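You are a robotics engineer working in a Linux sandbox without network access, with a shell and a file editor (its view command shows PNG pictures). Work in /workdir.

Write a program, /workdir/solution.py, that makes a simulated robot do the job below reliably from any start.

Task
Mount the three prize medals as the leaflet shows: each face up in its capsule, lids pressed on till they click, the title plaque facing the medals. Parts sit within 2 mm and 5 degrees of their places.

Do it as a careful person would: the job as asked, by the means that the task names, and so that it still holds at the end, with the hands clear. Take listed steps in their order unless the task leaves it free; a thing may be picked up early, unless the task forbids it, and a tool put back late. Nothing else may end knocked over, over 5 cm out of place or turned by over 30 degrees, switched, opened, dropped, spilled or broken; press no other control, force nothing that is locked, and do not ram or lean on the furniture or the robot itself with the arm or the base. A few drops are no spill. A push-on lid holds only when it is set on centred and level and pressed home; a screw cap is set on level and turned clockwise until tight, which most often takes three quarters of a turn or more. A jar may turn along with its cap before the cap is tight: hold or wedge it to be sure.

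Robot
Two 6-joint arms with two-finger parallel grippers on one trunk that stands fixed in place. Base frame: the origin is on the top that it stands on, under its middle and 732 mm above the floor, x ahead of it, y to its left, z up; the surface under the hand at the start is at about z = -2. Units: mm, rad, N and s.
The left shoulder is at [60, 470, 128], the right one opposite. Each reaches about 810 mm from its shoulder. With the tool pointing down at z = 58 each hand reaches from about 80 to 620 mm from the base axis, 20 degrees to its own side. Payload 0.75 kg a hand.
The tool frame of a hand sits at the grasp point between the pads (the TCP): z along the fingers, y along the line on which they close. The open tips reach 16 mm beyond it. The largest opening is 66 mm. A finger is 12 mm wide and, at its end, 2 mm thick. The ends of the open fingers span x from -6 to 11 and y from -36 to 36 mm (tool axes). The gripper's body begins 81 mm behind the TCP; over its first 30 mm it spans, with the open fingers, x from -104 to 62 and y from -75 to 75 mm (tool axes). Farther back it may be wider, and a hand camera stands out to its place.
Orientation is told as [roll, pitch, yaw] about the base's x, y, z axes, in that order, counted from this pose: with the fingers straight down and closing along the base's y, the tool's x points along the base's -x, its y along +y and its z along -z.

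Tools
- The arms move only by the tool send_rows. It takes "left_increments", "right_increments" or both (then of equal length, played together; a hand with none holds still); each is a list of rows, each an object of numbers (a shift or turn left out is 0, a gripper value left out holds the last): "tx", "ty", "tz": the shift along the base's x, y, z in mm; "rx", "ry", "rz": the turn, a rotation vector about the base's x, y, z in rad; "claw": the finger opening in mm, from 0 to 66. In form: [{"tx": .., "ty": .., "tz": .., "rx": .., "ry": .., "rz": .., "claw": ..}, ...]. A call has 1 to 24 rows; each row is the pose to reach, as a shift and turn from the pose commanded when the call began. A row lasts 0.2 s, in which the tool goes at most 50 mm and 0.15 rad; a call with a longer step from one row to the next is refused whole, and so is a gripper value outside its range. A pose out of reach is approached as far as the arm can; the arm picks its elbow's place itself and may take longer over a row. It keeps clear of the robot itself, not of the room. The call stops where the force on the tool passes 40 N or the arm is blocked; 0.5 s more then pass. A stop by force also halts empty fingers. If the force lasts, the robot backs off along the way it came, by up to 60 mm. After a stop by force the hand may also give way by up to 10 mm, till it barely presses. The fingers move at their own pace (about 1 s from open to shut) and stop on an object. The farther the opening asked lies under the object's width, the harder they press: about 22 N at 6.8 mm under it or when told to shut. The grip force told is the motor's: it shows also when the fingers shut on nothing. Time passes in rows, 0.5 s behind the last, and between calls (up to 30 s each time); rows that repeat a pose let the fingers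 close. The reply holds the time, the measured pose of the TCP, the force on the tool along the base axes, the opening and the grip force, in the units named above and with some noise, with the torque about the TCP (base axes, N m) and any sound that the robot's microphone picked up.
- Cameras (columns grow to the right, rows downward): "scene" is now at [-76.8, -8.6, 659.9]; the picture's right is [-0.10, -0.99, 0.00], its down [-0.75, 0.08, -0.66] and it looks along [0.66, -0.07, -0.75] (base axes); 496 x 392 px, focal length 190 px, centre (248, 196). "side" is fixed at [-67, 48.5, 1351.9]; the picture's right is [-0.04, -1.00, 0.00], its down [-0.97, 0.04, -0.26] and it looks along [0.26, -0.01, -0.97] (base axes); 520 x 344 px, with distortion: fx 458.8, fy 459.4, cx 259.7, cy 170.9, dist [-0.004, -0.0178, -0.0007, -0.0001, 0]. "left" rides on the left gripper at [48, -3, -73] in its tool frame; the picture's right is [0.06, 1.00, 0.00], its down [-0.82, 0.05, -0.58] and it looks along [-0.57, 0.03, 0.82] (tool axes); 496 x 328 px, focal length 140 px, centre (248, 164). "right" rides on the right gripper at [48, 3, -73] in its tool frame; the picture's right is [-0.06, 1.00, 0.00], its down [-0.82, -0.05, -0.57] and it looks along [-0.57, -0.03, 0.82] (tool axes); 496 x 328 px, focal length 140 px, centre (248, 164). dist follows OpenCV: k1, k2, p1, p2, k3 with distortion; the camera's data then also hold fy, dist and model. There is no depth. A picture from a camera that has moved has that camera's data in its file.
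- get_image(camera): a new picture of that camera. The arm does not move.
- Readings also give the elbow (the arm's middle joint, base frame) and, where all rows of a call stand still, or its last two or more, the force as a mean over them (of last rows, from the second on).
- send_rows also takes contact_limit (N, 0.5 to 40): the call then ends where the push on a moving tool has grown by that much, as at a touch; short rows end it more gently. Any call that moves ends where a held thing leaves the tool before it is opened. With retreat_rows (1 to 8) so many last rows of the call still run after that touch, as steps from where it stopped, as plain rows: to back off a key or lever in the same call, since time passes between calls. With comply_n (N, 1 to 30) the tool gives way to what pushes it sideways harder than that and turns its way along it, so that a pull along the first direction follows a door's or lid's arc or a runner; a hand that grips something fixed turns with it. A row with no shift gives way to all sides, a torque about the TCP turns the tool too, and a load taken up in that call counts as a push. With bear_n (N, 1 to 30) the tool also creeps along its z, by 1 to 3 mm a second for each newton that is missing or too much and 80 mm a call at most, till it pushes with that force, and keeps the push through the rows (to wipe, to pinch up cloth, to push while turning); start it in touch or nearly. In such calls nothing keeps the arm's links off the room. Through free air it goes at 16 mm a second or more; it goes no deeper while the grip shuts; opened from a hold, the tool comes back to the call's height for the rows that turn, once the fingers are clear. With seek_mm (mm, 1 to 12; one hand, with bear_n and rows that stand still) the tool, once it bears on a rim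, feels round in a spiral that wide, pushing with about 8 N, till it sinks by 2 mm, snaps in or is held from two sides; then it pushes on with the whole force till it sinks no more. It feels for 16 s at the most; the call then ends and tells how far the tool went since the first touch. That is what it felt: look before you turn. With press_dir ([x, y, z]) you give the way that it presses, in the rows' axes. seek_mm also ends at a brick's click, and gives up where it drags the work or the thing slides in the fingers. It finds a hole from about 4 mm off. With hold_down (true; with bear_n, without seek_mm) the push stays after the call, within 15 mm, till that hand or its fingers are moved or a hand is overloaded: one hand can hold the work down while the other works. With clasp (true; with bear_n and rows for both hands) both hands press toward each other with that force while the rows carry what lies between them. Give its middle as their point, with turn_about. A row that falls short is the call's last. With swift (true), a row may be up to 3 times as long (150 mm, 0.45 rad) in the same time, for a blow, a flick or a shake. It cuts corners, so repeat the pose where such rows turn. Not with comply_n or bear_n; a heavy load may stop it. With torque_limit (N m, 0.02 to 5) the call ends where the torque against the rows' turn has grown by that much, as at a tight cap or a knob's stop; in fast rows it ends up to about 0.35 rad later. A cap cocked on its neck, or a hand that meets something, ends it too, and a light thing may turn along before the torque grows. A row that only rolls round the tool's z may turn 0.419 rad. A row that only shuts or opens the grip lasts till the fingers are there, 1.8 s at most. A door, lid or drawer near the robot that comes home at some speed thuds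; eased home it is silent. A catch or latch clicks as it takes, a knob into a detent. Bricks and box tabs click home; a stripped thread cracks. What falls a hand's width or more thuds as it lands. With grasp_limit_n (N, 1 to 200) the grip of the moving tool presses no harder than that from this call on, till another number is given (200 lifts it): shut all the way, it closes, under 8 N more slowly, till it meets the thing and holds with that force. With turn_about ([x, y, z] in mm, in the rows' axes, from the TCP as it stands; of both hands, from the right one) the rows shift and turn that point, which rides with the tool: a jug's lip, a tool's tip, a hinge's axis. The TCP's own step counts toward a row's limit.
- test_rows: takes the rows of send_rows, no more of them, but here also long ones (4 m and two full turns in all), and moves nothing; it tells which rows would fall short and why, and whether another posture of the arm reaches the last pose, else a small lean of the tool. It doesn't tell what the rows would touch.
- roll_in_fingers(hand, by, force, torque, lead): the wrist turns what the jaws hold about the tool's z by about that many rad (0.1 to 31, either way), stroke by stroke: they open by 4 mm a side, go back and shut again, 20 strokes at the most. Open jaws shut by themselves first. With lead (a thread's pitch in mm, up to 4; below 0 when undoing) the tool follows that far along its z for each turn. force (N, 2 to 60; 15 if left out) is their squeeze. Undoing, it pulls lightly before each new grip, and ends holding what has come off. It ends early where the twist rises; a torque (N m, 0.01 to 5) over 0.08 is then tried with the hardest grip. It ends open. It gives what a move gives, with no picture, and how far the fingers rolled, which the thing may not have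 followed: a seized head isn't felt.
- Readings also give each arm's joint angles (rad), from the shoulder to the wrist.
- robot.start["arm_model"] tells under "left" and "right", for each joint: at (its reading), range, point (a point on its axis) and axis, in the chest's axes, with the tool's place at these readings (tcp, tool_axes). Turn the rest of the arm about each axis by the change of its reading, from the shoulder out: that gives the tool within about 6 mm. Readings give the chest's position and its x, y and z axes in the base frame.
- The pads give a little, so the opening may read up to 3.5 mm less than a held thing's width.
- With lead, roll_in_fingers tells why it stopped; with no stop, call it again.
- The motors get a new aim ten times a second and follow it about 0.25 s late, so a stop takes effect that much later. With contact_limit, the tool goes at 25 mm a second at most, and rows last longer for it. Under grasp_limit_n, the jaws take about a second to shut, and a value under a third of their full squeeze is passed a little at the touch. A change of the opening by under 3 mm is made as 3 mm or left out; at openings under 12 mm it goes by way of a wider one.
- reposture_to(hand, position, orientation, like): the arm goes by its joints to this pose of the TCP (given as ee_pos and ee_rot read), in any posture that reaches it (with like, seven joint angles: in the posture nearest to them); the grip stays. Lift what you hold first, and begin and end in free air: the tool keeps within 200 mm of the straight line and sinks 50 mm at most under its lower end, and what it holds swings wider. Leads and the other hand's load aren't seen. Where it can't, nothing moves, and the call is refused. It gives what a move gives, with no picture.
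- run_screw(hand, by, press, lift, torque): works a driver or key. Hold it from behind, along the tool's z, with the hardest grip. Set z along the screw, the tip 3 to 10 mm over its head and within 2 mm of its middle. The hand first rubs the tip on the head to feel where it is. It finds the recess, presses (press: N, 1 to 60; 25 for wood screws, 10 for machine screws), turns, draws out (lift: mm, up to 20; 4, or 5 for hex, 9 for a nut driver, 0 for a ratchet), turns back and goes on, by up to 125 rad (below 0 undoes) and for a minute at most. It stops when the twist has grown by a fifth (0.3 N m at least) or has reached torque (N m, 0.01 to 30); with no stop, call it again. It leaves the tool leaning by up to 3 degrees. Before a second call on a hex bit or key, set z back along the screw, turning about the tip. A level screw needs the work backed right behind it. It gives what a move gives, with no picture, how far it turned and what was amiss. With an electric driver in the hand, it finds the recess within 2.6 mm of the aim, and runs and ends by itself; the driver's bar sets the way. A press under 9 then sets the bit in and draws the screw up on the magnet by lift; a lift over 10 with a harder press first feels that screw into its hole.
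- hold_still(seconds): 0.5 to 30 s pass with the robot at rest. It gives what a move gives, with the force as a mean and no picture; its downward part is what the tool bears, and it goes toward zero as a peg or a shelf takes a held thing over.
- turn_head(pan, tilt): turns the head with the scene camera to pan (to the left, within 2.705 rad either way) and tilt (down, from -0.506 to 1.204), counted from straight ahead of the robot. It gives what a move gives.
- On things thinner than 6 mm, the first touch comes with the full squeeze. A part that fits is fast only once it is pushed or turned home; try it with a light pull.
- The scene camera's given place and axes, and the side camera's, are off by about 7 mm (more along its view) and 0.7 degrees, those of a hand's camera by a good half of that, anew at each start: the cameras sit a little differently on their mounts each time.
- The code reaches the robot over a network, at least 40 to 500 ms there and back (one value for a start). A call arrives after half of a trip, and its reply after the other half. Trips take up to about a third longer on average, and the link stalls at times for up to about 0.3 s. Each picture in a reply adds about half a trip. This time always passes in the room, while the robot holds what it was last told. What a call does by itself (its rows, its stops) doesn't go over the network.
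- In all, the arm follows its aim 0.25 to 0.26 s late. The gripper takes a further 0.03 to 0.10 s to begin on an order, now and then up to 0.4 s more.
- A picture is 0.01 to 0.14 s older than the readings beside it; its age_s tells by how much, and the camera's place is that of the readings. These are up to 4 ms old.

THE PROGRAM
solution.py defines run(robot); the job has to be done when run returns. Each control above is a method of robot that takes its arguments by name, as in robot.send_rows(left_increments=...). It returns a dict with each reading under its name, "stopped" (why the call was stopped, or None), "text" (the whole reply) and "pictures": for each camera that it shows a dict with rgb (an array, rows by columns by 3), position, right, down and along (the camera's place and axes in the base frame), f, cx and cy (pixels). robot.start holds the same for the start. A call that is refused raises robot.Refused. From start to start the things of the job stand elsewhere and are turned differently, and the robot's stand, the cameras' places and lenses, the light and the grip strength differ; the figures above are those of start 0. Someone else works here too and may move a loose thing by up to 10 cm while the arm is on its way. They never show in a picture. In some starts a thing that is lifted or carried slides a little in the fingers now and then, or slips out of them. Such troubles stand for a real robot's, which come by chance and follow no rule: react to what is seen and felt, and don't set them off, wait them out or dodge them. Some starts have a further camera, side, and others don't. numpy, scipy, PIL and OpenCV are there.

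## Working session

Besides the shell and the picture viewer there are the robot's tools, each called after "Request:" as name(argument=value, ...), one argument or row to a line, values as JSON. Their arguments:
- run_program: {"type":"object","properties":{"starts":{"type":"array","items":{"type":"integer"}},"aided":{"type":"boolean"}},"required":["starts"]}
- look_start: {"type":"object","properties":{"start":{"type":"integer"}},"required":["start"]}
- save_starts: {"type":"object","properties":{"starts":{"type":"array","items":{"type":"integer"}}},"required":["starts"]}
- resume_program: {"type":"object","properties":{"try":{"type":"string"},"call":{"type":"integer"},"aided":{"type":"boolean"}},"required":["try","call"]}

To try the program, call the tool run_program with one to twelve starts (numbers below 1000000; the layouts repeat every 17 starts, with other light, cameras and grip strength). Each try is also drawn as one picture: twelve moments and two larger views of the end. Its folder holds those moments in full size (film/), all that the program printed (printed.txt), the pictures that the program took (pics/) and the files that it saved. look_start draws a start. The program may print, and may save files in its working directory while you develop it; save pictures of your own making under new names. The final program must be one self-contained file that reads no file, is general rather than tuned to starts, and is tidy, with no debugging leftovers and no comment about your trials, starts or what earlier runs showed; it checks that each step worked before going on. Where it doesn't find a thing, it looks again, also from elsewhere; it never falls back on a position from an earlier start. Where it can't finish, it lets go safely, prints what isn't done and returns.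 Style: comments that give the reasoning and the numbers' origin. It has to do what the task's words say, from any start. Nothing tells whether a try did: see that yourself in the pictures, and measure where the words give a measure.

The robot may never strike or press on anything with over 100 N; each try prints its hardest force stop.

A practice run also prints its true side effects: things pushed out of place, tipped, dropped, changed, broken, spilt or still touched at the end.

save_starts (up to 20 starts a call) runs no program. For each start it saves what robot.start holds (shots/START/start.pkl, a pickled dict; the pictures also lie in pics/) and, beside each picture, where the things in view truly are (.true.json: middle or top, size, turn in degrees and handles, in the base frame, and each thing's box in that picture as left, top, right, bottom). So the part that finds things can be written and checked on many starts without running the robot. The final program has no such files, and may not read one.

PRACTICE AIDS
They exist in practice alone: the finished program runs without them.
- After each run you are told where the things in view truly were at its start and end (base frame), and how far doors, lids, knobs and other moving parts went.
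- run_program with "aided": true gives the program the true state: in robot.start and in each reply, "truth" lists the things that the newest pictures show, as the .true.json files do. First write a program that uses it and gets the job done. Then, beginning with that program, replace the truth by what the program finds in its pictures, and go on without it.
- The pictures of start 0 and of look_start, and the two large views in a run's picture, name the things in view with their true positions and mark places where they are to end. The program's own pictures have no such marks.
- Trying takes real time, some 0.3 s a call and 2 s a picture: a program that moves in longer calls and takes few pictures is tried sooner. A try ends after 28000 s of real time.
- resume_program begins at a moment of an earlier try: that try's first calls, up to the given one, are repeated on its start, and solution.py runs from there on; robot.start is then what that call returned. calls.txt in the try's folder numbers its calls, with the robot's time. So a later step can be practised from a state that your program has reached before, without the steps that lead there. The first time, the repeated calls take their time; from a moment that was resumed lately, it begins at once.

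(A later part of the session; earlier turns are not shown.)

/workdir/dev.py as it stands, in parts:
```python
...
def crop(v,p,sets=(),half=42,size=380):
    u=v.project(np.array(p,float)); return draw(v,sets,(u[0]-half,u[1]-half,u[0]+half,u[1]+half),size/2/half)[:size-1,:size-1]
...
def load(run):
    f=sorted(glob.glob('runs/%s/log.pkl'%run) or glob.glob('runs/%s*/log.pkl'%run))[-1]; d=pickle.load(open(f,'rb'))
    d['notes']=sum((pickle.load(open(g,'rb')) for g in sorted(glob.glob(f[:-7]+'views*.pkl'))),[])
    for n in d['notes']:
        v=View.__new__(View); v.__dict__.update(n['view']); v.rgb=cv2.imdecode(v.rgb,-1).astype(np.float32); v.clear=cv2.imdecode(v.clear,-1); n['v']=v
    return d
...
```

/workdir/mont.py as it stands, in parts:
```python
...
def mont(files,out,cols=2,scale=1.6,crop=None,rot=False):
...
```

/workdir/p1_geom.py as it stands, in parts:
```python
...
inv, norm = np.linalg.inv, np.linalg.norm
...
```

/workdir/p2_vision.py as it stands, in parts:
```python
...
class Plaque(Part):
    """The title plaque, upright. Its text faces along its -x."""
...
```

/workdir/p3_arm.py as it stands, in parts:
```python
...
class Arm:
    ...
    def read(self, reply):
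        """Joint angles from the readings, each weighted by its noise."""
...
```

```bash
cd /workdir && cat p2_vision.py
```

```text
# Weights on log R, G, B that rise across an edge toward the named side. Differences
# of logarithms do not depend on exposure or colour cast.
BLUE, GREEN, GOLD = (-0.5, -0.5, 1.0), (-1.0, 1.0, 0.0), (1.0, 0.0, -0.7)
RED, YELLOW, GREY = (0.9, -0.6, 0.0), (0.3, 0.5, -0.8), (-1.0, 0.4, 0.7)
LIGHT, DIM, DARK = (0.3, 0.2, 0.5), (-0.3, -0.2, -0.5), (-0.3, -0.4, -0.3)


class View:
    """A picture, and its camera's pose in the frame in which things are sought."""

    def __init__(self, picture):
        self.rgb = picture["rgb"].astype(np.float32)
        self.f = picture["f"]
        self.centre = np.array([picture["cx"], picture["cy"]]) - 0.5
        axes = np.array([picture["right"], picture["down"], picture["along"]]).T
        self.camera = pose(turn(turn_vector(axes)), picture["position"])
        self.clear = np.zeros(self.rgb.shape[:2], np.uint8)
        self.clear[3:-3, 3:-3] = 1

    def pixels(self, points):
        """Pixels of points that are given in the camera's frame."""
        return self.centre + self.f * points[..., :2] / np.maximum(points[..., 2:], 1.0)

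    def project(self, points):
        return self.pixels(apply(inv(self.camera), points))

    def sample(self, pixels, image=None, order=1):
        image = self.rgb if image is None else image
        grid = pixels.reshape(len(pixels), -1, 2).astype(np.float32)
        values = cv2.remap(image, grid, None, order, borderMode=cv2.BORDER_REPLICATE)
        return values.reshape(pixels.shape[:-1] + image.shape[2:])

    def sees(self, pixels):
        return self.sample(np.clip(pixels, -9, 9999), self.clear, cv2.INTER_NEAREST) > 0

    def hide(self, pixels, margin=3):
        """Mark the convex hull of these pixels as covered."""
        hull = cv2.convexHull(np.clip(pixels, -3000, 3000).round().astype(np.int32))
        cv2.fillConvexPoly(self.clear, hull, 0)
        cv2.polylines(self.clear, [hull], True, 0, 2 * margin)

    def find_edges(self, pixels, normals, signals, reach):
        """Offset along each normal of the best rising edge within reach, and its strength."""
        steps = np.arange(-reach - 3, reach + 3.01, 0.25)
        colours = self.sample(pixels[:, None] + normals[:, None] * steps[:, None], order=cv2.INTER_CUBIC)
        slope = gaussian_filter1d(colours, 2.5, axis=1, order=1) * 4
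        rise = (slope / (gaussian_filter1d(np.maximum(colours, 0), 6, axis=1) + 10) * signals[:, None]).sum(2)
        peaks = np.zeros_like(rise)
        peaks[:, 1:-1] = (rise[:, 1:-1] > rise[:, :-2]) & (rise[:, 1:-1] >= rise[:, 2:])
        score = rise * peaks * np.maximum(1 - 0.6 * (steps / reach) ** 2, 0) * (abs(steps) <= reach)
        best, rows = np.clip(score.argmax(1), 8, len(steps) - 9), np.arange(len(pixels))
        # The log signal picks the edge but leans to its darker side. The centre of the
        # plain colour slope within two pixels does not.
        window = best[:, None] + np.arange(-8, 9)
        change = np.maximum((slope[rows[:, None], window] * slope[rows, best][:, None]).sum(2), 0)
        change = np.maximum(change - 0.4 * change.max(1, keepdims=True), 0) + 1e-9
        return (steps[window] * change).sum(1) / change.sum(1), np.maximum(score[rows, best], 0)


# An outline is an array with a row for each point: position, tangent and the signal
# that is higher on the tangent's left, as seen from the camera.
def line(a, b, signal, count):
    a, b = np.array(a, float), np.array(b, float)
    along = (np.arange(count)[:, None] + 0.5) / count
    return np.hstack([a + (b - a) * along, np.tile(np.r_[unit(b - a), signal], (count, 1))])


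def ring(count):
    angles = np.arange(count) * 2 * np.pi / count
    return np.c_[np.cos(angles), np.sin(angles), np.zeros(count)]


def rectangle(x0, x1, y0, y1, near_z, far_z, eye, signal, counts):
    """A block's outline: at near_z where its side faces the eye, else at far_z."""
    corners = np.array([(x0, y0, 0), (x1, y0, 0), (x1, y1, 0), (x0, y1, 0)], float)
    rows = np.vstack([line(a, b, signal, count)
                      for a, b, count in zip(corners, np.roll(corners, -1, 0), counts * 2)])
    rows[:, 2] = np.where(((eye - rows[:, :3]) * np.cross(rows[:, 3:6], UP)).sum(1) > 0, near_z, far_z)
    return rows


def circle(centre, radius, near_z, far_z, eye, signal, count=48):
    """A cylinder's outline: at near_z where its outside faces the eye, else at far_z."""
    out = ring(count)
    points = np.r_[centre, 0] + radius * out
    points[:, 2] = np.where(((eye - points) * out).sum(1) > 0, near_z, far_z)
    return np.hstack([points, np.cross(UP, out), np.tile(signal, (count, 1))])


class Fit:
    """Gauss-Newton fit of outlines to the edges in pictures.

    Each term is (view, outline, place): outline(eye) gives the rows as seen from the
    eye, place(x) their pose in the camera's frame for the parameters x. prior is the
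    covariance of x about zero, and reaches are the shrinking search widths in pixels.
    """

    SIGMA = 0.5  # px; neighbouring points share their errors, so over twice the scatter
    WEAKEST = 0.025  # an edge's least rise in log intensity per pixel

    def __init__(self, terms, prior, reaches, start=0.0):
        self.x, self.covariance = np.zeros(len(prior)) + start, prior
        information = inv(prior)
        for reach in reaches:
            rows = [self.linearise(*term, reach) for term in terms]
            jacobian, offset, strength = (np.concatenate(column) for column in zip(*rows))
            found, step = strength > self.WEAKEST, np.zeros(len(self.x))
            for width in np.array([1, 0.5, 0.25, 0.25]) * max(reach, 2.4):
                weight = found / (1 + ((offset - jacobian @ step) / width) ** 2) ** 2
                weighted = jacobian.T * weight / max(self.SIGMA, reach / 5) ** 2
                self.covariance = inv(information + weighted @ jacobian)
                step = self.covariance @ (weighted @ offset - information @ self.x)
            self.x = self.x + step
        good = found & (abs(offset - jacobian @ step) < 0.8)
        self.good = np.split(good, np.cumsum([len(row[1]) for row in rows])[:-1])
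        self.hits, self.share = int(good.sum()), good.sum() / max(len(good), 12)
        self.strength = float((np.minimum(strength, 0.2) * good).sum() / max(len(good), 12))

    def linearise(self, view, outline, place, reach):
        placed = place(self.x)
        rows = outline(inv(placed)[:3, 3])
        points = apply(placed, rows[:, :3])
        visible = view.sees(view.pixels(points)) & (points[:, 2] > 15)
        if not visible.any():
            return np.zeros((0, len(self.x))), np.zeros(0), np.zeros(0)
        rows = rows[visible]
        pixels = view.pixels(points[visible])
        tangents = unit(view.pixels(apply(placed, rows[:, :3] + 0.1 * rows[:, 3:6])) - pixels)
        normals = np.c_[tangents[:, 1], -tangents[:, 0]]
        jacobian = [((view.pixels(apply(place(self.x + d), rows[:, :3])) - pixels) * normals).sum(1)
                    for d in np.eye(len(self.x)) * 1e-5]
        return (np.array(jacobian).T * 1e5, *view.find_edges(pixels, normals, rows[:, 6:], reach))


# Sizes in mm, in the stand's frame: its origin lies on the board under the stand's
# middle, x points to the slot, y to the left. They were measured from close pictures.
BOARD, STAND = (-79.0, 168.5, -309.0, 309.0), (-50.0, 50.0, -118.0, 118.0)
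FELT, SLOT_FRAME, RACK = (-46.3, 27.3, -114.5, 114.5), (32.0, 45.6, -48.8, 48.8), (124.0, 142.0, 183.0, 247.0)
TABLE_Z, PEG_Z, RACK_Z, FLOOR_Z, FELT_Z, SLOT_Z = -14.0, 9.0, 10.0, 16.0, 21.3, 26.0
SOCKETS = {"small": (-10.4, 76.0), "large": (-10.4, 0.0), "medium": (-10.4, -78.0)}
SOCKET_RADII = {"small": 19.6, "large": 26.6, "medium": 23.1}
SLOT, PEGS, PEG_RADIUS = (38.8, 0.0), ((110.0, -90.0, 0), (110.0, 0.0, 0), (110.0, 95.0, 0)), 7.5
FOAM = 11.7  # from a cup's underside to the foam that its medal lies on
PITCH = 2.5
PLACES = np.mgrid[-240:240:PITCH, -420:420:PITCH, 0:1][..., 0].transpose(1, 2, 0)  # where parts are sought


def inside(box, points):
    return (points[..., 0] > box[0]) & (points[..., 0] < box[1]) & (points[..., 1] > box[2]) & (points[..., 1] < box[3])


def ground(points):
    """The height of table, board, peg or stand under the points."""
    pegs = [norm((points - peg)[..., :2], axis=-1) < PEG_RADIUS for peg in PEGS]
    return np.select(pegs + [inside(box, points) for box in (SLOT_FRAME, FELT, STAND, BOARD)],
                     [PEG_Z] * 3 + [SLOT_Z, FELT_Z, FLOOR_Z, 0.0], TABLE_Z)


def stand_outline(eye):
    sockets = [circle(SOCKETS[size], SOCKET_RADII[size], FELT_Z, FLOOR_Z, eye, -np.array(BLUE), 36)
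               for size in SOCKETS]
    return np.vstack([rectangle(*FELT, FLOOR_Z, FELT_Z, eye, BLUE, (16, 38))] + sockets)


def crisp_outline(eye):
    """The stand's outline without the felt's sides where they face the eye: shadow and slot blur their foot."""
    rows = stand_outline(eye)
    facing = ((eye - rows[:, :3]) * np.cross(rows[:, 3:6], UP)).sum(1)
    limit = np.where(rows[:, 0] == FELT[1], 0.0, 0.2 * (eye[2] - FELT_Z))
    return rows[(facing < limit) | (rows[:, 8] < 0)]


def board_outline(eye):
    return rectangle(*BOARD, 0, 0, eye, GREEN, (16, 40))


def finger_outline(width):
    """Outer edge, end and inner edge of both fingers in the tool's frame."""
    edges = [((13.5, 12.65, -10), (8.42, 2.74, 14), 14), ((7.5, 0, 15.5), (-1, 0, 15.5), 7),
             ((-1.98, 0.04, 14), (-10.88, 2.57, -10), 14)]
    rows = []
    for a, b, count in edges:
        a, b = np.add(a, (0, width / 2, 0)), np.add(b, (0, width / 2, 0))
        rows += [line(a, b, DARK, count), line(b * (1, -1, 1), a * (1, -1, 1), DARK, count)]
    return np.vstack(rows)


def find_stand(view):
    """The stand's pose in the base frame from the scene camera, and the share of edges found."""
    def place(x):
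        return pose(turn((0, 0, x[3])), x[:3] + (300, 0, 10))

    terms = [(view, outline, lambda x: inv(view.camera) @ place(x)) for outline in (stand_outline, board_outline)]
    fits = [Fit(terms, np.diag([300, 300, 8, 0.3]) ** 2, (10, 6, 4, 2), (x, y, 0, 0))
            for x in range(-120, 121, 40) for y in range(-200, 201, 50)]
    best = max(fits, key=lambda fit: fit.hits)
    return place(best.x), best.share


class Part:
    """Something to be mounted. Its pose is that of the middle of its underside."""

    def __init__(self, kind, size, radius, height):
        self.kind, self.size, self.name = kind, size, f"{size} {kind}"
        self.radius, self.height = radius, height
        self.pose, self.missed_at = None, []
        self.handled = self.fell = self.seated = False  # fell: it has left the fingers and was not seen since
        self.face_down, self.flips = False, 0
        self.askew = False  # it has shifted in the fingers in a way that cannot be measured

    def lose(self):
        """It is not where it was thought to be."""
        self.missed_at.append(self.pose[:2, 3])
        self.pose = None

    def misses(self, placed):
        """How often it was sought there in vain."""
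        return sum(norm(place - placed[:2, 3]) < 12 for place in self.missed_at)

    def fit(self, views, guess, sigma, reaches, yaw=0.0, pivot=(0, 0, 0)):
        """Fit the outline near a guessed pose; sigma is in the part's axes, turned by yaw and set at pivot."""
        terms = [(view, lambda eye: self.outline(eye, guess), lambda x, seen=inv(view.camera) @ guess: seen @ nudge(x))
                 for view in views]
        spread = np.kron(np.eye(2), turn(yaw * UP)) * sigma
        spread[:3, 3:] = np.cross(pivot, spread[3:, 3:].T).T
        fit = Fit(terms, spread @ spread.T, reaches)
        fit.pose = guess @ nudge(fit.x)
        return fit

    def worth(self, eyes):
        """How much a view counts: the nearer the more, but little from under 30 degrees, where the outlines merge."""
        return (250 / norm(eyes, axis=-1) * np.clip(4 * unit(eyes)[..., 2] - 1.4, 0.2, 1)) ** 2

    def match(self, views, poses):
        """A quick score for each of many poses: how much the outline stands out from its sides."""
        total, weights = np.zeros(len(poses)), np.full(len(poses), 0.15)
        for view in views:
            distance, image = norm(poses[:, :3, 3] - view.camera[:3, 3], axis=1), np.log(view.rgb + 10)
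            for chunk in np.array_split(np.arange(len(poses)), len(poses) // 4000 + 1):
                framed = (abs(view.project(poses[chunk, :3, 3]) - view.centre) < view.centre).all(1)
                chunk = chunk[framed & (distance[chunk] < 420)]
                if not len(chunk):
                    continue
                rotations, places = poses[chunk, :3, :3], poses[chunk, :3, 3]
                eyes = np.einsum("nij,ni->nj", rotations, view.camera[:3, 3] - places)
                on, off = self.probes(eyes)
                points = [probes @ rotations.transpose(0, 2, 1) + places[:, None] for probes in on + off]
                pixels, signals = [view.project(p) for p in points], self.signal(points[-1])
                values = [(view.sample(p, image) * signals).sum(2) for p in pixels]
                contrast = np.min(values[:len(on)], 0) - np.max(values[len(on):], 0)
                weight = view.sees(pixels[-1]) * self.worth(eyes)[:, None] / contrast.shape[1]
                total[chunk] += (np.clip(contrast, -0.1, 0.2) * weight).sum(1)
                weights[chunk] += weight.sum(1)
        return total / weights


class Disc(Part):
    """A cup, a medal, a lid, or the closed capsule that they make."""

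    RADII = {"small": 19.0, "medium": 22.5, "large": 26.0}
    # What each kind adds to that radius, and its height.
    SHAPES = {"cup": (0.0, 17.0), "lid": (3.0, 9.0), "medal": (-3.0, 5.0), "capsule": (3.0, 19.5)}
    # The edges that show: distance inside the radius, height on the near and on the
    # far side, and what lies inside. Cups and lids are clear but for a light band.
    EDGES = {"cup": [(2.55, 15.9, 11.2, DIM), (0.2, 11.2, 16.8, LIGHT)],
             "lid": [(2.8, 5.5, 0.5, DIM), (-0.1, 0.7, 5.3, LIGHT)],
             "medal": [(-0.1, 3.5, 3.4, RED)],
             "capsule": [(5.5, 13.5, 14.2, DIM), (0.15, 10.5, 16.7, LIGHT)]}
    LOOSE = (1.5, 0.09, 0.09, 0.001)  # sigma of height, lean and turn at rest; a circle does not show its turn

    def __init__(self, kind, size):
        super().__init__(kind, size, self.RADII[size] + self.SHAPES[kind][0], self.SHAPES[kind][1])
        self.edges, self.width = self.EDGES[kind], 2 * self.radius

    def signal(self, points):
        return LIGHT

    def outline(self, eye, placed):
        return np.vstack([circle((0, 0), self.radius - inset, near, far, eye, signal)
                          for inset, near, far, signal in self.edges])

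    def hull(self, placed):
        return apply(placed, np.vstack([ring(16) * self.radius + UP * z for z in (0, self.height)]))

    def distance(self, points):
        """How far points in the part's frame lie beside it."""
        return norm(points[..., :2], axis=-1) - self.radius

    def in_fingers(self, view, placed, yaw, pivot):
        """The pose of the held part, or None. It can slide along the pads, and pivot between them when touched."""
        if unit(apply(inv(placed), view.camera[:3, 3]))[2] < 0.4:  # seen nearly edge on, its rings merge
            return None
        firm, loose = (1.5, 0.3, 0.7, 0.004, 0.008, 0.004), (4, 0.3, 2.5, 0.006, 0.15, 0.004)
        fits = [self.fit([view], placed, sigma, reaches, yaw, pivot)
                for sigma, reaches in ((firm, (3, 2, 2)), (loose, (4, 3, 2, 2)), (loose, (10, 6, 3, 2, 2)))]
        fit = max(fits, key=lambda fit: fit.share + 0.08 * (fit is fits[0]))
        return fit.pose if fit.share > 0.5 else None

    def probes(self, eyes):
        """Points on the light band or the medal's face, and points beside it."""
        out = ring(24).astype(np.float32)
        facing = (eyes @ out.T > self.radius)[..., None]
        edges = [out * (self.radius - inset) + np.where(facing, near, far) * UP for inset, near, far, _ in self.edges]
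        if len(edges) == 1:
            return [edges[0] - 2.5 * out, edges[0] - 9 * out], [edges[0] + 2.5 * out]
        return [(edges[0] + edges[1]) / 2], [edges[0] - 3 * out, edges[1] + 3 * out]

    def resting(self, support):
        """How the part would lie at each place: flat, or with the lean that lets its middle down the farthest."""
        heights, places = support(PLACES).astype(np.float32), PLACES.astype(np.float32)
        cells = np.mgrid[-12:13, -12:13, 0:1][..., 0].transpose(1, 2, 0) * PITCH
        slopes = np.arange(0.1, 1.25, 0.07)
        leans = np.array([np.eye(3)] + [turn(axis * slope) for slope in slopes for axis in ring(12)])
        lowest, best = np.full(heights.shape, np.inf), np.zeros(heights.shape, int)
        for index, normal in enumerate(leans[:, :, 2]):
            gradient = np.float32(-normal / normal[2])
            inset, under = self.radius - np.hypot(norm(cells, axis=2), cells @ gradient), heights - places @ gradient
            middle = cv2.dilate(under, np.uint8(inset > 0))
            if self.kind == "lid":  # inside its rim it is 7 mm hollow, and may hook over things
                middle = np.maximum(middle - 7, cv2.dilate(under, np.uint8((inset > 0) & (inset < 4))))
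            middle += places @ gradient
            lower = middle < lowest - 0.1
            lowest[lower], best[lower] = middle[lower], index
        poses = np.tile(np.eye(4), (best.size, 1, 1))
        poses[:, :3, :3], poses[:, :3, 3] = leans[best.ravel()], (PLACES + lowest[..., None] * UP).reshape(-1, 3)
        return poses if self.kind == "lid" else np.vstack([poses, [level((*SOCKETS[self.size], FLOOR_Z))]])


class Medal(Disc):
    """The large medal is gold, the medium one silver and the small one bronze."""

    def __init__(self, size):
        super().__init__("medal", size)
        self.face_down = None  # not known yet

    def signal(self, points):
        """All are redder than board and felt. The wooden table is redder still, but not as yellow, or not as grey."""
        return np.where(inside(BOARD, points)[..., None], RED, GREY if self.size == "medium" else YELLOW)

    def outline(self, eye, placed):
        rows = super().outline(eye, placed)
        return np.c_[rows[:, :6], self.signal(apply(placed, rows[:, :3]))]

    def resting(self, support):
        """Anywhere but over a socket, which looks like a medal."""
        poses = super().resting(support)
        return poses[np.min([norm(poses[:, :2, 3] - socket, axis=1) for socket in SOCKETS.values()], 0) > 14]


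class Plaque(Part):
    """The title plaque, upright. Its text faces along its -x."""

    HALF = np.array([2.0, 44.4, 16.0])
    END = 44.0  # where the top face seems to end, its edges being rounded
    LOOSE = (0.3, 0.004, 0.01, 0.03)  # it stands on something level

    def __init__(self):
        super().__init__("plaque", "title", self.HALF[1], 2 * self.HALF[2])
        self.width = 2 * self.HALF[0]

    def signal(self, points):
        return GOLD

    def outline(self, eye, placed):
        """The parts that stand out of the rack, whose wood has its colour, and show against the board."""
        x, y, _ = self.HALF
        rows = rectangle(-x, x, -y, y, 0, self.height, eye, -np.array(GREEN), (1, 50))
        return rows[(abs(rows[:, 1]) > 33) & (abs(rows[:, 1]) < 43)]

    def ends(self, view, placed):
        """Where the gold ends on the line along the top face, by the step between the 4 mm on either side.

        Seen from beyond it, an end's darker face shows too, with a second step at its foot.
        """
        along, eye = np.arange(-80, 80.1, 0.25), apply(inv(placed), view.camera[:3, 3])
        pixels = view.project(apply(placed, along[:, None] * (0, 1, 0) + self.height * UP))
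        gleam = np.log(view.sample(pixels) + 10) @ (1.0, -0.3, -0.3)
        step = np.convolve(gleam, np.repeat((-1, 0, 1), (16, 1, 16)) / 16, "same") * np.sign(along)
        feet = along + (eye[1] - along) * self.height / eye[2] * ((eye[1] - along) * along > 0)
        step = (step + 0.6 * np.interp(feet, along, step)) * (abs(abs(along) - self.END) < 25)
        ends = [(step * (side * along > 0)).argmax() for side in (-1, 1)]
        return along[ends] if step[ends].min() > 0.15 else None

    def fit(self, views, guess, sigma, reaches):
        """In the view that shows it best, its sides give its place across and its turn, its ends its place along."""
        fits = [Part.fit(self, [view], guess, sigma, reaches) for view in views]
        for view, fit in zip(views, fits):
            ends = self.ends(view, fit.pose)
            if ends is not None and abs(ends[1] - ends[0] - 2 * self.END) < 7:
                fit.pose = fit.pose @ pose(position=(0, ends.mean(), 0))
            else:
                fit.share = 0
        return max(fits, key=lambda fit: fit.share)

    def in_fingers(self, view, placed, yaw, pivot):
        """The pose of the held plaque, or None. The end under the camera tells how far it has slid along the pads.

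        Its length is seen to within 1 mm. If that is off, it has sunk or pivoted, and the picture does not tell which.
        """
        ends, side = self.ends(view, placed), np.sign(apply(inv(placed), view.camera[:3, 3])[1])
        self.askew = ends is not None and abs(ends[1] - ends[0] - 2 * self.END) > 3.5
        if ends is None or self.askew:
            return None
        return placed @ pose(position=(0, ends[int(side > 0)] - side * self.END, 0))

    def hull(self, placed):
        return apply(placed, np.array(list(itertools.product((-1, 1), (-1, 1), (0, 2)))) * self.HALF)

    def distance(self, points):
        return norm(np.maximum(abs(points[..., :2]) - self.HALF[:2], 0), axis=-1)

    def probes(self, eyes):
        """Points along the top, and points on the board behind and before it, or beyond its ends."""
        on = np.float32([(0, y, 30) for y in (*np.linspace(-38, 38, 8), -40, -38, 38, 40)])
        beyond = [(0, y, 0) for y in (-12, -12, 12, 12)]
        return [on], [on + np.float32([side] * 8 + beyond) for side in ((10, 0, 0), (-18, 0, -30))]

    def resting(self, support):
        """Upright on board or table, away from their edges, which have its colour."""
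        places = PLACES.reshape(-1, 3)
        heights = support(places[:, None] + ring(8) * 12)
        places = (places + heights[:, :1] * UP)[(np.ptp(heights, axis=1) == 0) & (heights[:, 0] <= 0)]
        poses = np.vstack([np.tile(pose(turn((0, 0, yaw))), (len(places), 1, 1)) for yaw in (-0.1, 0, 0.1)])
        poses[:, :3, 3] = np.tile(places, (3, 1))
        return poses


def fine_detail(image):
    return cv2.GaussianBlur(image, None, 0.8) - cv2.GaussianBlur(image, None, 3)


def engraving(size):
    """A medal's engraving at each whole degree of turn, 40 px to its radius, with its top (+x) up.

    As close pictures show it: dots 12 degrees apart at 0.78 of the radius but for a
    gap at the top, and a word at 0.47 of the radius over the middle and under it.
    """
    face = np.zeros((400, 400), np.float32)
    for angle in np.radians(np.arange(30, 331, 12)):
        cv2.circle(face, (round(199.5 + 156 * np.sin(angle)), round(199.5 - 156 * np.cos(angle))), 9, 1, -1)
    rank, height = {"large": ("FIRST", 38), "medium": ("SECOND", 28), "small": ("THIRD", 34)}[size]
    for word, row, width, height in ((rank, 106, 154, height), ("FAIR", 295, 126, 38)):
        text = cv2.putText(np.zeros((80, 400), np.uint8), word, (5, 60), cv2.FONT_HERSHEY_TRIPLEX, 2, 255, 5)
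        x, y, w, h = cv2.boundingRect(text)
        face[row - height // 2:row + height // 2, 200 - width // 2:200 + width // 2] = (
            cv2.resize(text[y:y + h, x:x + w], (width, height)) / 255)
    face = fine_detail(cv2.resize(face, (80, 80), interpolation=cv2.INTER_AREA))
    face *= np.hypot(*np.mgrid[-39.5:40, -39.5:40]) < 34
    faces = np.array([cv2.warpAffine(face, cv2.getRotationMatrix2D((39.5, 39.5), degrees, 1), (80, 80),
                                     flags=cv2.INTER_CUBIC).ravel() for degrees in range(360)])
    return unit(faces - faces.mean(0))  # what is the same at every turn tells nothing


def turn_scores(view, medal, placed):
    """How well a dark engraving matches the medal at each whole degree of turn, within 4 px of its place."""
    grid = np.mgrid[43.5:-44:-1, 43.5:-44:-1, 0:1].reshape(3, 88, 88).transpose(1, 2, 0) * medal.radius / 40
    pixels = view.project(apply(placed, grid + medal.height * UP))
    image = fine_detail(np.log(np.maximum(view.sample(pixels, order=cv2.INTER_CUBIC).sum(2), 0) + 30))
    image = np.tanh(image / (3 * image[24:64, 24:64].std() + 1e-3)) * view.sees(pixels) / 20  # tames the glints
    windows = np.lib.stride_tricks.sliding_window_view(image, (80, 80)).reshape(-1, 6400)
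    return (-windows @ engraving(medal.size).T).max(0)
```

```bash
cd /workdir && n=$(ls runs/0{2,3,4}?_*/notes.txt | wc -l); echo runs $n; grep -E "TROUBLE" runs/0{2,3,4}?_*/notes.txt | grep -v TEST | grep -E "left the tool" | sed -E 's/runs\///; s/\/notes.txt://; s/Trouble.*//' | awk '{print $1,$2,$4,$5}' | column -c 160; for s in 240 241 242 243; do echo == $s; grep -n "plaque" runs/040_start$s/notes.txt | sed -E "s/\[\(.*//; s/ +/ /g; s/\[ /[/g" | cut -c1-150 | head -14; done
```

```text
runs 145
== 240
16:24 found title plaque 0.30 0.90 at [132.3 214. 0. ] t0.0 TRUE [131.9 214.9 -0.6] t0 y0
312:661 PLAN title plaque 0.26 left yaw -89.99 lean 0.00 direct True
322:680 TROUBLE title plaque Trouble('TEST left the tool row 8 of 19')
323:704 found title plaque 0.26 0.80 at [105.5 128. 0. ] t0.0 TRUE [106.4 130. 5.4] t8 y-2
324:704 PLAN title plaque 0.21 left yaw -91.92 lean 0.00 direct True
327:707 TROUBLE title plaque Trouble('it is not where it was')
328:709 found title plaque 0.27 0.85 at [105.7 127.9 0. ] t0.0 TRUE [106.4 130. 5.4] t8 y-2
329:709 PLAN title plaque 1.22 left yaw -92.32 lean 0.00 direct True
334:714 TROUBLE title plaque Trouble('it is not where it was')
335:725 found title plaque 0.27 1.00 at [105.9 127.7 0. ] t0.0 TRUE [106.4 130. 5.4] t8 y-2
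336:725 PLAN title plaque 1.57 left yaw -92.15 lean 0.37 direct True
339:727 TROUBLE title plaque Trouble('it is not where it was')
340:773 found title plaque 0.26 0.83 at [112.3 133.1 0. ] t0.0 TRUE [106.4 130. 5.4] t8 y-2
341:773 PLAN title plaque 2.21 left yaw -89.39 lean 0.00 direct True
== 241
16:24 found title plaque 0.26 0.85 at [131.4 213.5 0. ] t0.0 TRUE [133.3 214.8 0.4] t0 y0
723:1433 PLAN title plaque 0.20 left yaw -89.64 lean 0.00 direct True
731:1448 TROUBLE title plaque Trouble('TEST left the tool row 8 of 19')
732:1472 found title plaque 0.25 0.93 at [111.9 125.2 0. ] t0.0 old [132.3 214.9 0.4] t0 y0
733:1472 PLAN title plaque 0.14 left yaw -83.91 lean 0.00 direct True
736:1475 TROUBLE title plaque Trouble('it is not where it was')
737:1507 found title plaque 0.19 0.45 at [108.2 122.2 0. ] t0.0 old [132.3 214.9 0.4] t0 y0
738:1507 PLAN title plaque 1.16 left yaw -89.95 lean 0.00 direct True
741:1510 TROUBLE title plaque Trouble('it is not where it was')
742:1529 found title plaque 0.21 0.90 at [108.5 126.2 0. ] t0.0 old [132.3 214.9 0.4] t0 y0
743:1529 PLAN title plaque 1.47 left yaw -86.99 lean 0.37 direct True
746:1532 TROUBLE title plaque Trouble('it is not where it was')
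747:1564 found title plaque 0.20 0.60 at [109.3 119.2 0. ] t0.0 old [132.3 214.9 0.4] t0 y0
748:1564 PLAN title plaque 2.15 left yaw -87.77 lean 0.00 direct True
== 242
16:24 found title plaque 0.31 0.75 at [131.8 213.6 0. ] t0.0 TRUE [133.9 214.6 -0.6] t0 y0
239:500 PLAN title plaque 0.32 left yaw -90.13 lean 0.00 direct True
247:515 TROUBLE title plaque Trouble('TEST left the tool row 6 of 19')
248:530 found title plaque 0.29 0.85 at [118.6 171.2 0. ] t0.0 TRUE [117.9 171.2 -0.6] t0 y0
249:530 PLAN title plaque 0.29 left yaw -91.27 lean 0.00 direct True
252:532 TROUBLE title plaque Trouble('it is not where it was')
253:534 found title plaque 0.29 0.95 at [117.4 170.5 0. ] t0.0 TRUE [117.9 171.2 -0.6] t0 y0
254:534 PLAN title plaque 1.29 left yaw -90.28 lean 0.00 direct True
259:539 TROUBLE title plaque Trouble('it is not where it was')
260:559 found title plaque 0.24 0.90 at [117.2 170.2 0. ] t0.0 TRUE [117.9 171.2 -0.6] t0 y0
261:559 PLAN title plaque 1.53 left yaw -89.67 lean 0.37 direct True
264:562 TROUBLE title plaque Trouble('it is not where it was')
265:581 found title plaque 0.21 0.60 at [113.4 152.1 0. ] t0.0 TRUE [117.9 171.2 -0.6] t0 y0
266:581 PLAN title plaque 2.31 left yaw -97.02 lean 0.00 direct True
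== 243
17:24 found title plaque 0.24 0.92 at [132.9 214.7 0. ] t0.0 TRUE [131.9 215.9 -0.6] t0 y0
260:536 PLAN title plaque 2.17 left yaw -90.22 lean 0.25 direct True
268:551 TROUBLE title plaque Trouble('TEST left the tool row 7 of 19')
269:575 found title plaque 0.25 0.83 at [122.8 137.9 0. ] t0.0 TRUE [111.8 159. -0.6] t0 y0
270:575 PLAN title plaque 1.86 left yaw -90.03 lean 0.25 direct True
273:578 TROUBLE title plaque Trouble('it is not where it was')
274:623 found title plaque 0.23 0.75 at [123.8 150.1 0. ] t0.0 TRUE [111.8 159. -0.6] t0 y0
275:623 PLAN title plaque 2.88 left yaw -90.48 lean 0.25 direct True
290:648 TROUBLE title plaque Trouble('it has to be set down and taken anew')
292:650 TROUBLE title plaque Trouble('it has to be set down and taken anew')
297:660 PLAN title plaque 0.35 right yaw 89.51 lean 0.12 direct True
300:663 TROUBLE title plaque Trouble('it is not where it was')
301:682 found title plaque 0.18 0.42 at [184.6 -76.8 -14. ] t0.0 TRUE [60.5 79.1 -0.6] t0 y3
302:682 TROUBLE title plaque Trouble('where no hand gets to, it may be a chance match')bash: column: command not found
```

```bash
cd /workdir && cat dev.py rec.py x3.py t10.py | cut -c1-220
```

```text
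import pickle,glob,sys
for f in ('p1_geom.py','p2_vision.py'): exec(open(f).read())
from mont import mont
from scipy.optimize import least_squares
np.set_printoptions(precision=2,suppress=True,linewidth=170)
TAB=pickle.load(open('tab.pkl','rb'))
def rpose(r,h): return pose(Rotation.from_euler('xyz',r[h+'_ee_rot']).as_matrix()@DOWN,r[h+'_ee_pos'])
def layout(f): return TAB[int(f.split('start')[1].split('/')[0])%17]
def standpose(T):
    m=np.array([T[k+' prize medal']['centre'] for k in('gold','silver','bronze')]); p=np.array(T['title plaque']['centre'])
    yaw=np.radians(T['title plaque']['yaw']+90); R=turn([0,0,yaw])
    return pose(R,m.mean(0)-R@[110,5/3,11.4])
def draw(view,sets,box=None,k=3):
    im=view.rgb.astype(np.uint8); x0,y0,x1,y1=box or (0,0,496,328)
    im=cv2.warpAffine(im,np.array([[k,0,(-x0+.5)*k-.5],[0,k,(-y0+.5)*k-.5]],float),(int((x1-x0)*k),int((y1-y0)*k)),flags=cv2.INTER_CUBIC)
    for uv,c in zip(sets,[(255,255,0),(0,255,255),(255,0,255),(255,0,0)]*9):
        for u in uv:
            if abs(u).max()<2e3: cv2.circle(im,tuple(np.round(((u-[x0,y0]+.5)*k-.5)*16).astype(int).tolist()),14,c,-1,cv2.LINE_AA,4)
    return im
exec(open('p3_arm.py').read())
class Fake:
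    def __init__(s,start): s.start=start
def loadcal():
    O={}
    for k,V in pickle.load(open('cal.pkl','rb')).items():
        O[k]=[]
        for d in V:
            v=View.__new__(View); v.__dict__.update(d); v.rgb=v.rgb.astype(np.float32); O[k].append(v)
    return O
def crop(v,p,sets=(),half=42,size=380):
    u=v.project(np.array(p,float)); return draw(v,sets,(u[0]-half,u[1]-half,u[0]+half,u[1]+half),size/2/half)[:size-1,:size-1]
def rect(v,o,a,b,na,nb,k=8,grid=10):
    A,B=np.meshgrid(np.arange(na*k)/k,np.arange(nb*k)/k); P=np.array(o)+A[...,None]*np.array(a)+B[...,None]*np.array(b)
    return np.clip(v.sample(v.project(P),order=cv2.INTER_CUBIC),0,255)
def load(run):
    f=sorted(glob.glob('runs/%s/log.pkl'%run) or glob.glob('runs/%s*/log.pkl'%run))[-1]; d=pickle.load(open(f,'rb'))
    d['notes']=sum((pickle.load(open(g,'rb')) for g in sorted(glob.glob(f[:-7]+'views*.pkl'))),[])
    for n in d['notes']:
        v=View.__new__(View); v.__dict__.update(n['view']); v.rgb=cv2.imdecode(v.rgb,-1).astype(np.float32); v.clear=cv2.imdecode(v.clear,-1); n['v']=v
    return d
def note(*a): print(*['%.2f' % x if isinstance(x, float) else x for x in a])
def keep(*a,**k): pass
def rim(part, placed, view): return apply(placed, part.outline(apply(inv(placed), view.camera[:3, 3]), placed)[:, :3])
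def versus(job,part,placed=None): return [(part.pose if placed is None else placed)[:3,3]]
exec(open('p4_job.py').read())
def tname(p): return 'title plaque' if p.kind=='plaque' else dict(small='bronze',medium='silver',large='gold')[p.size]+' prize medal' if p.kind=='medal' else f'{p.size} capsule {p.kind}'.replace('capsule capsule', 'capsu
def mkpart(name): return Plaque() if 'plaque' in name else Medal(name.split()[0]) if 'medal' in name else Disc(*name.split()[::-1])
def true_pos(n,part,P): return apply(inv(n['S']),n['truth'][tname(part)]['centre'])-P[:3,2]*(8.5 if part.kind == 'capsule' else part.height / 2)
import json
def pics(run,cam):
    return [dict(json.load(open(f[:-3]+'json')),rgb=cv2.imread(f)[...,::-1]) for f in sorted(glob.glob('runs/%s/pics/*%s.png'%(run,cam)))]
def calviews(run,side):
    d=pickle.load(open('runs/%s/log.pkl'%run,'rb')); arm=Arm(Fake(d['start']),side)
    arm.base=inv(find_stand(View(pics(run,'scene')[1]))[0]); V=[]; q=arm.rest
    for p in pics(run,side)[1:6]:
        v=View(p); v.q=q=arm.model.inverse(v.camera@inv(arm.nominal_mount),q); v.width=66; V.append(v)
    return arm,V
def plq(tags):
    for f in sorted(glob.glob('keep/plq*.pkl')):
        for n in pickle.load(open(f,'rb')):
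            if n['tag'] in tags:
                v=View.__new__(View); v.__dict__.update(n['view']); v.rgb=cv2.imdecode(v.rgb,-1).astype(np.float32); v.clear=cv2.imdecode(v.clear,-1); n['v']=v; yield n


import pickle, traceback, time
NOTES = []
class Rec:
    def __init__(s, robot):
        s._r = robot; s.start = robot.start; s.Refused = robot.Refused; s.calls = []; s.truth = {}; s.tn = {}; s.S = None; s.job = None
        s._t(robot.start)
    def _t(s, r):
        for t in r.get('truth') or []: s.truth[t['name']] = t; s.tn[t['name']] = len(s.calls)
    def __getattr__(s, n):
        def f(**k):
            r = getattr(s._r, n)(**k); s.calls.append((n, k, {a: b for a, b in r.items() if a != 'pictures'})); s._t(r)
            if r.get('heard') or r.get('stopped'): note('   !!', n, r.get('heard'), r.get('stopped'))
            if 'out of reach' in r.get('text', '') and n != 'test_rows': note('   !!', [l[:200] for l in r['text'].split('\n') if 'out of reach' in l])
            return r
        return f
REC = [None]
def note(*a):
    np.set_printoptions(precision=1, suppress=True, linewidth=250)
    with open('notes.txt', 'a') as f: print(len(REC[0].calls), *['%.2f' % x if isinstance(x, float) else x for x in a], file=f)
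def keep(tag, view, *sets, **k):
    d = dict(view.__dict__, rgb=cv2.imencode('.png', view.rgb.astype(np.uint8))[1], clear=cv2.imencode('.png', view.clear)[1])
    R = REC[0]; J = R.job
    NOTES.append(dict(tag=tag, n=len(R.calls), view=d, sets=[view.project(s) for s in sets], truth=dict(R.truth), S=R.S,
                      poses={p.name: p.pose for p in J.parts}, held=[(a.part.name, a.held.copy(), a.grip_yaw) for a in J.arms if a.part], **k))
def rim(part, placed, view):
    return apply(placed, part.outline(apply(inv(placed), view.camera[:3, 3]), placed)[:, :3])
def tname(p):
    return 'title plaque' if p.kind == 'plaque' else dict(small='bronze', medium='silver', large='gold')[p.size] + ' prize medal' if p.kind == 'medal' else f'{p.size} capsule {p.kind}'.replace('capsule capsule', 'capsule
def versus(job, part, placed=None):
    R = REC[0]; T = R.truth; placed = part.pose if placed is None else placed
    out = ['at', placed[:3, 3], 't%.1f' % (tilt(placed) * 57.3)]
    if R.S is None and all(k + ' prize medal' in T for k in ('gold', 'silver', 'bronze')):
        m = np.array([T[k + ' prize medal']['centre'] for k in ('gold', 'silver', 'bronze')]); d = m[1] - m[0]
        Q = turn([0, 0, (np.arctan2(d[1], d[0]) - np.pi / 2 + np.radians(T['gold prize medal']['yaw'] + 90)) / 2]); R.S = pose(Q, m.mean(0) - Q @ [110, 5 / 3, 11.4]); R.yaw0 = T['gold prize medal']['yaw']
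    t = T.get(tname(part))
    if t and R.S is not None:
        out += ['TRUE' if R.tn[tname(part)] == len(R.calls) else 'old', apply(inv(R.S), t['centre']) - placed[:3, 2] * (8.5 if part.kind == 'capsule' else part.height / 2), 't%d' % t['tilt']] + (['y%d' % (t['yaw'] - R.ya
    return out
_run = run
def run(robot):
    REC[0] = R = Rec(robot); t0 = time.time()
    try: _run(R)
    except Exception: note(traceback.format_exc()); print(traceback.format_exc()[-600:])
    note('END real', time.time() - t0, 'cpu', time.process_time())
    pickle.dump(dict(start=robot.start, calls=R.calls), open('log.pkl', 'wb'))
    for i in range(0, len(NOTES), 60): pickle.dump(NOTES[i:i + 60], open('views%02d.pkl' % (i // 60), 'wb'))
exec(open('dev.py').read())
d=load(sys.argv[1]); P=mkpart(sys.argv[2]); ims=[]
for m in d['notes']:
    if int(sys.argv[3])<=m['n']<=int(sys.argv[4]) and tname(P) in m['truth']:
        v=m['v']; c=apply(inv(m['S']),m['truth'][tname(P)]['centre'])
        if v.sees(v.project(c[None]))[0]:
            im=crop(v,c,[],140*50/norm(v.camera[:3,3]-c),380); cv2.putText(im,'%d %s'%(m['n'],m['tag']),(20,12),0,.4,(255,255,255)); ims.append(im)
mont(ims[:int(sys.argv[6]) if len(sys.argv)>6 else 8],sys.argv[5] if len(sys.argv)>5 else 'v/a.png',4,1)
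# offline: replay find() on the search views after each loss
exec(open('dev.py').read())
import re,time
note=lambda *a:got.append(a)
for f in sorted(sum((glob.glob('runs/%s*/notes.txt'%a) for a in sys.argv[1:]),[])):
    r=f.split('/')[1]; ev=re.findall(r'^(\d+) TROUBLE (\w+ \w+) .*(left the tool|not in the fingers|not where it was)',open(f).read(),re.M)
    if not ev or not glob.glob('runs/%s/views*'%r): continue
    d=load(r); out=[]
    for k,name,l in ev:
        N=[]
        for n in d['notes']:
            if n['n']>int(k):
                if n['tag']!='search': break
                N.append(n)
        if not N: continue
        J=Job(Fake(d['start']))
        for p in J.parts: p.pose=N[0]['poses'][p.name]
        for p in J.parts: p.seated=bool(p.pose is not None and p.kind!='plaque' and norm(p.pose[:2,3]-SOCKETS[p.size])<4)
        P=[p for p in J.parts if p.name==name][0]; P.pose=None; P.handled='left the tool' in l or 'fingers' in l
        for m in sorted({1,min(5,len(N)),min(9,len(N)),min(21,len(N))}):
            got=[]; J.find([n['v'] for n in N[:m]],[P],J.FAIR if m>5 else J.STRONG)
            if P.pose is not None: break
        e=norm(P.pose[:3,3]-true_pos(N[-1],P,P.pose)) if P.pose is not None else -1
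        out.append('%s%s:%d/%d'%(P.size[0],P.kind[0],m,len(N))+('' if 0<=e<5 else ' !!%.0fmm t%d'%(e,N[-1]['truth'][tname(P)]['tilt'])))
    print(r,*out,flush=True)
```

```bash
cd /workdir && grep -E "TROUBLE" runs/0{2,3,4}?_*/notes.txt | grep -v TEST | grep -E "left the tool" | sed -E 's/runs\///; s/\/notes.txt:/ /; s/Trouble.*stopped in//; s/\(.*//; s/_start/:/; s/TROUBLE//' | paste -sd';' ; python3 - <<'E'
exec(open('dev.py').read())
ims=[]
for run,ns in (('040_start240',(707,714,727)),('040_start241',(1475,1510,1532)),('040_start242',(532,539,562)),('040_start243',(578,663,695))):
    d=load(run); P=Plaque()
    for m in d['notes']:
        if m['n'] in ns and m['tag']=='measure':
            v=m['v']; c=m['fit'][:3,3]+(0,0,20)
            im=crop(v,c,m['sets'],140*62/norm(v.camera[:3,3]-c)*1.25,420); cv2.putText(im,'%s %d %s'%(run[-3:],m['n'],m['tag']),(20,12),0,.4,(255,255,255)); ims.append(im)
    pickle.dump([{k:x for k,x in m.items() if k!='v'}|dict(run=run) for m in d['notes'] if m['n']>ns[0]-60][:70],open('keep/drop%s.pkl'%run[-3:],'wb'))
mont(ims,'v/a.png',4,1)
E
```

```text
023:103 298  large lid  row 1 ;023:103 480  title plaque  row 5 ;023:106 159  small medal  row 12 ;023:107 37  large cup  row 15 ;023:109 36  large cup  row 5 ;023:111 272  medium medal  row 3 ;024:113 263  large lid  row 10 ;024:114 650  title plaque  row 11 ;024:116 194  small medal  row 5 ;024:116 437  title plaque  row 5 ;024:120 397  title plaque  row 9 ;024:120 459  title plaque  row 10 ;024:121 147  large medal  row 1 ;025:128 114  medium cup  row 6 ;025:130 175  small medal  row 3 ;026:141 35  large cup  row 5 ;026:144 70  small cup  row 11 ;027:146 150  small medal  row 6 ;027:150 37  large cup  row 10 ;027:150 237  medium medal  row 12 ;027:153 137  large medal  row 10 ;027:153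 429  title plaque  row 5 ;027:155 216  medium medal  row 16 ;028:149 170  large medal  row 5 ;028:149 994  medium medal  row 4 ;030:150 524  title plaque  row 5 ;030:153 130  large medal  row 7 ;030:161 225  small medal  row 5 ;030:161 448  medium medal  row 13 ;030:161 621  medium medal  row 8 ;030:161 655  large lid  row 8 ;030:165 355  medium medal  row 5 ;031:161 282  large lid  row 6 ;031:165 208  medium medal  row 5 ;031:172 69  small cup  row 9 ;031:173 39  large cup  row 12 ;031:174 37  large cup  row 7 ;031:174 170  large medal  row 5 ;031:175 203  medium medal  row 5 ;032:180 164  medium cup  row 6 ;032:180 221  large medal  row 3 ;032:180 371  small medal  row 5 ;032:182 360  small medal  row 7 ;033:186 819  small lid  row 12 ;033:187 852  large lid  row 1 ;033:187 1603  small lid  row 12 ;034:189 186  small medal  row 5 ;034:189 519  title plaque  row 5 ;034:194 318  medium lid  row 9 ;034:194 337  medium lid  row 8 ;037:207 35  title plaque  row 5 ;037:208 60  title plaque  row 5 ;037:211 60  title plaque  row 5 ;038:213 146  large medal  row 6 ;038:218 181  small medal  row 9 ;038:226 246  large lid  row 13 ;038:226 432  medium lid  row 2 ;040:240 552  medium lid  row 17 
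```

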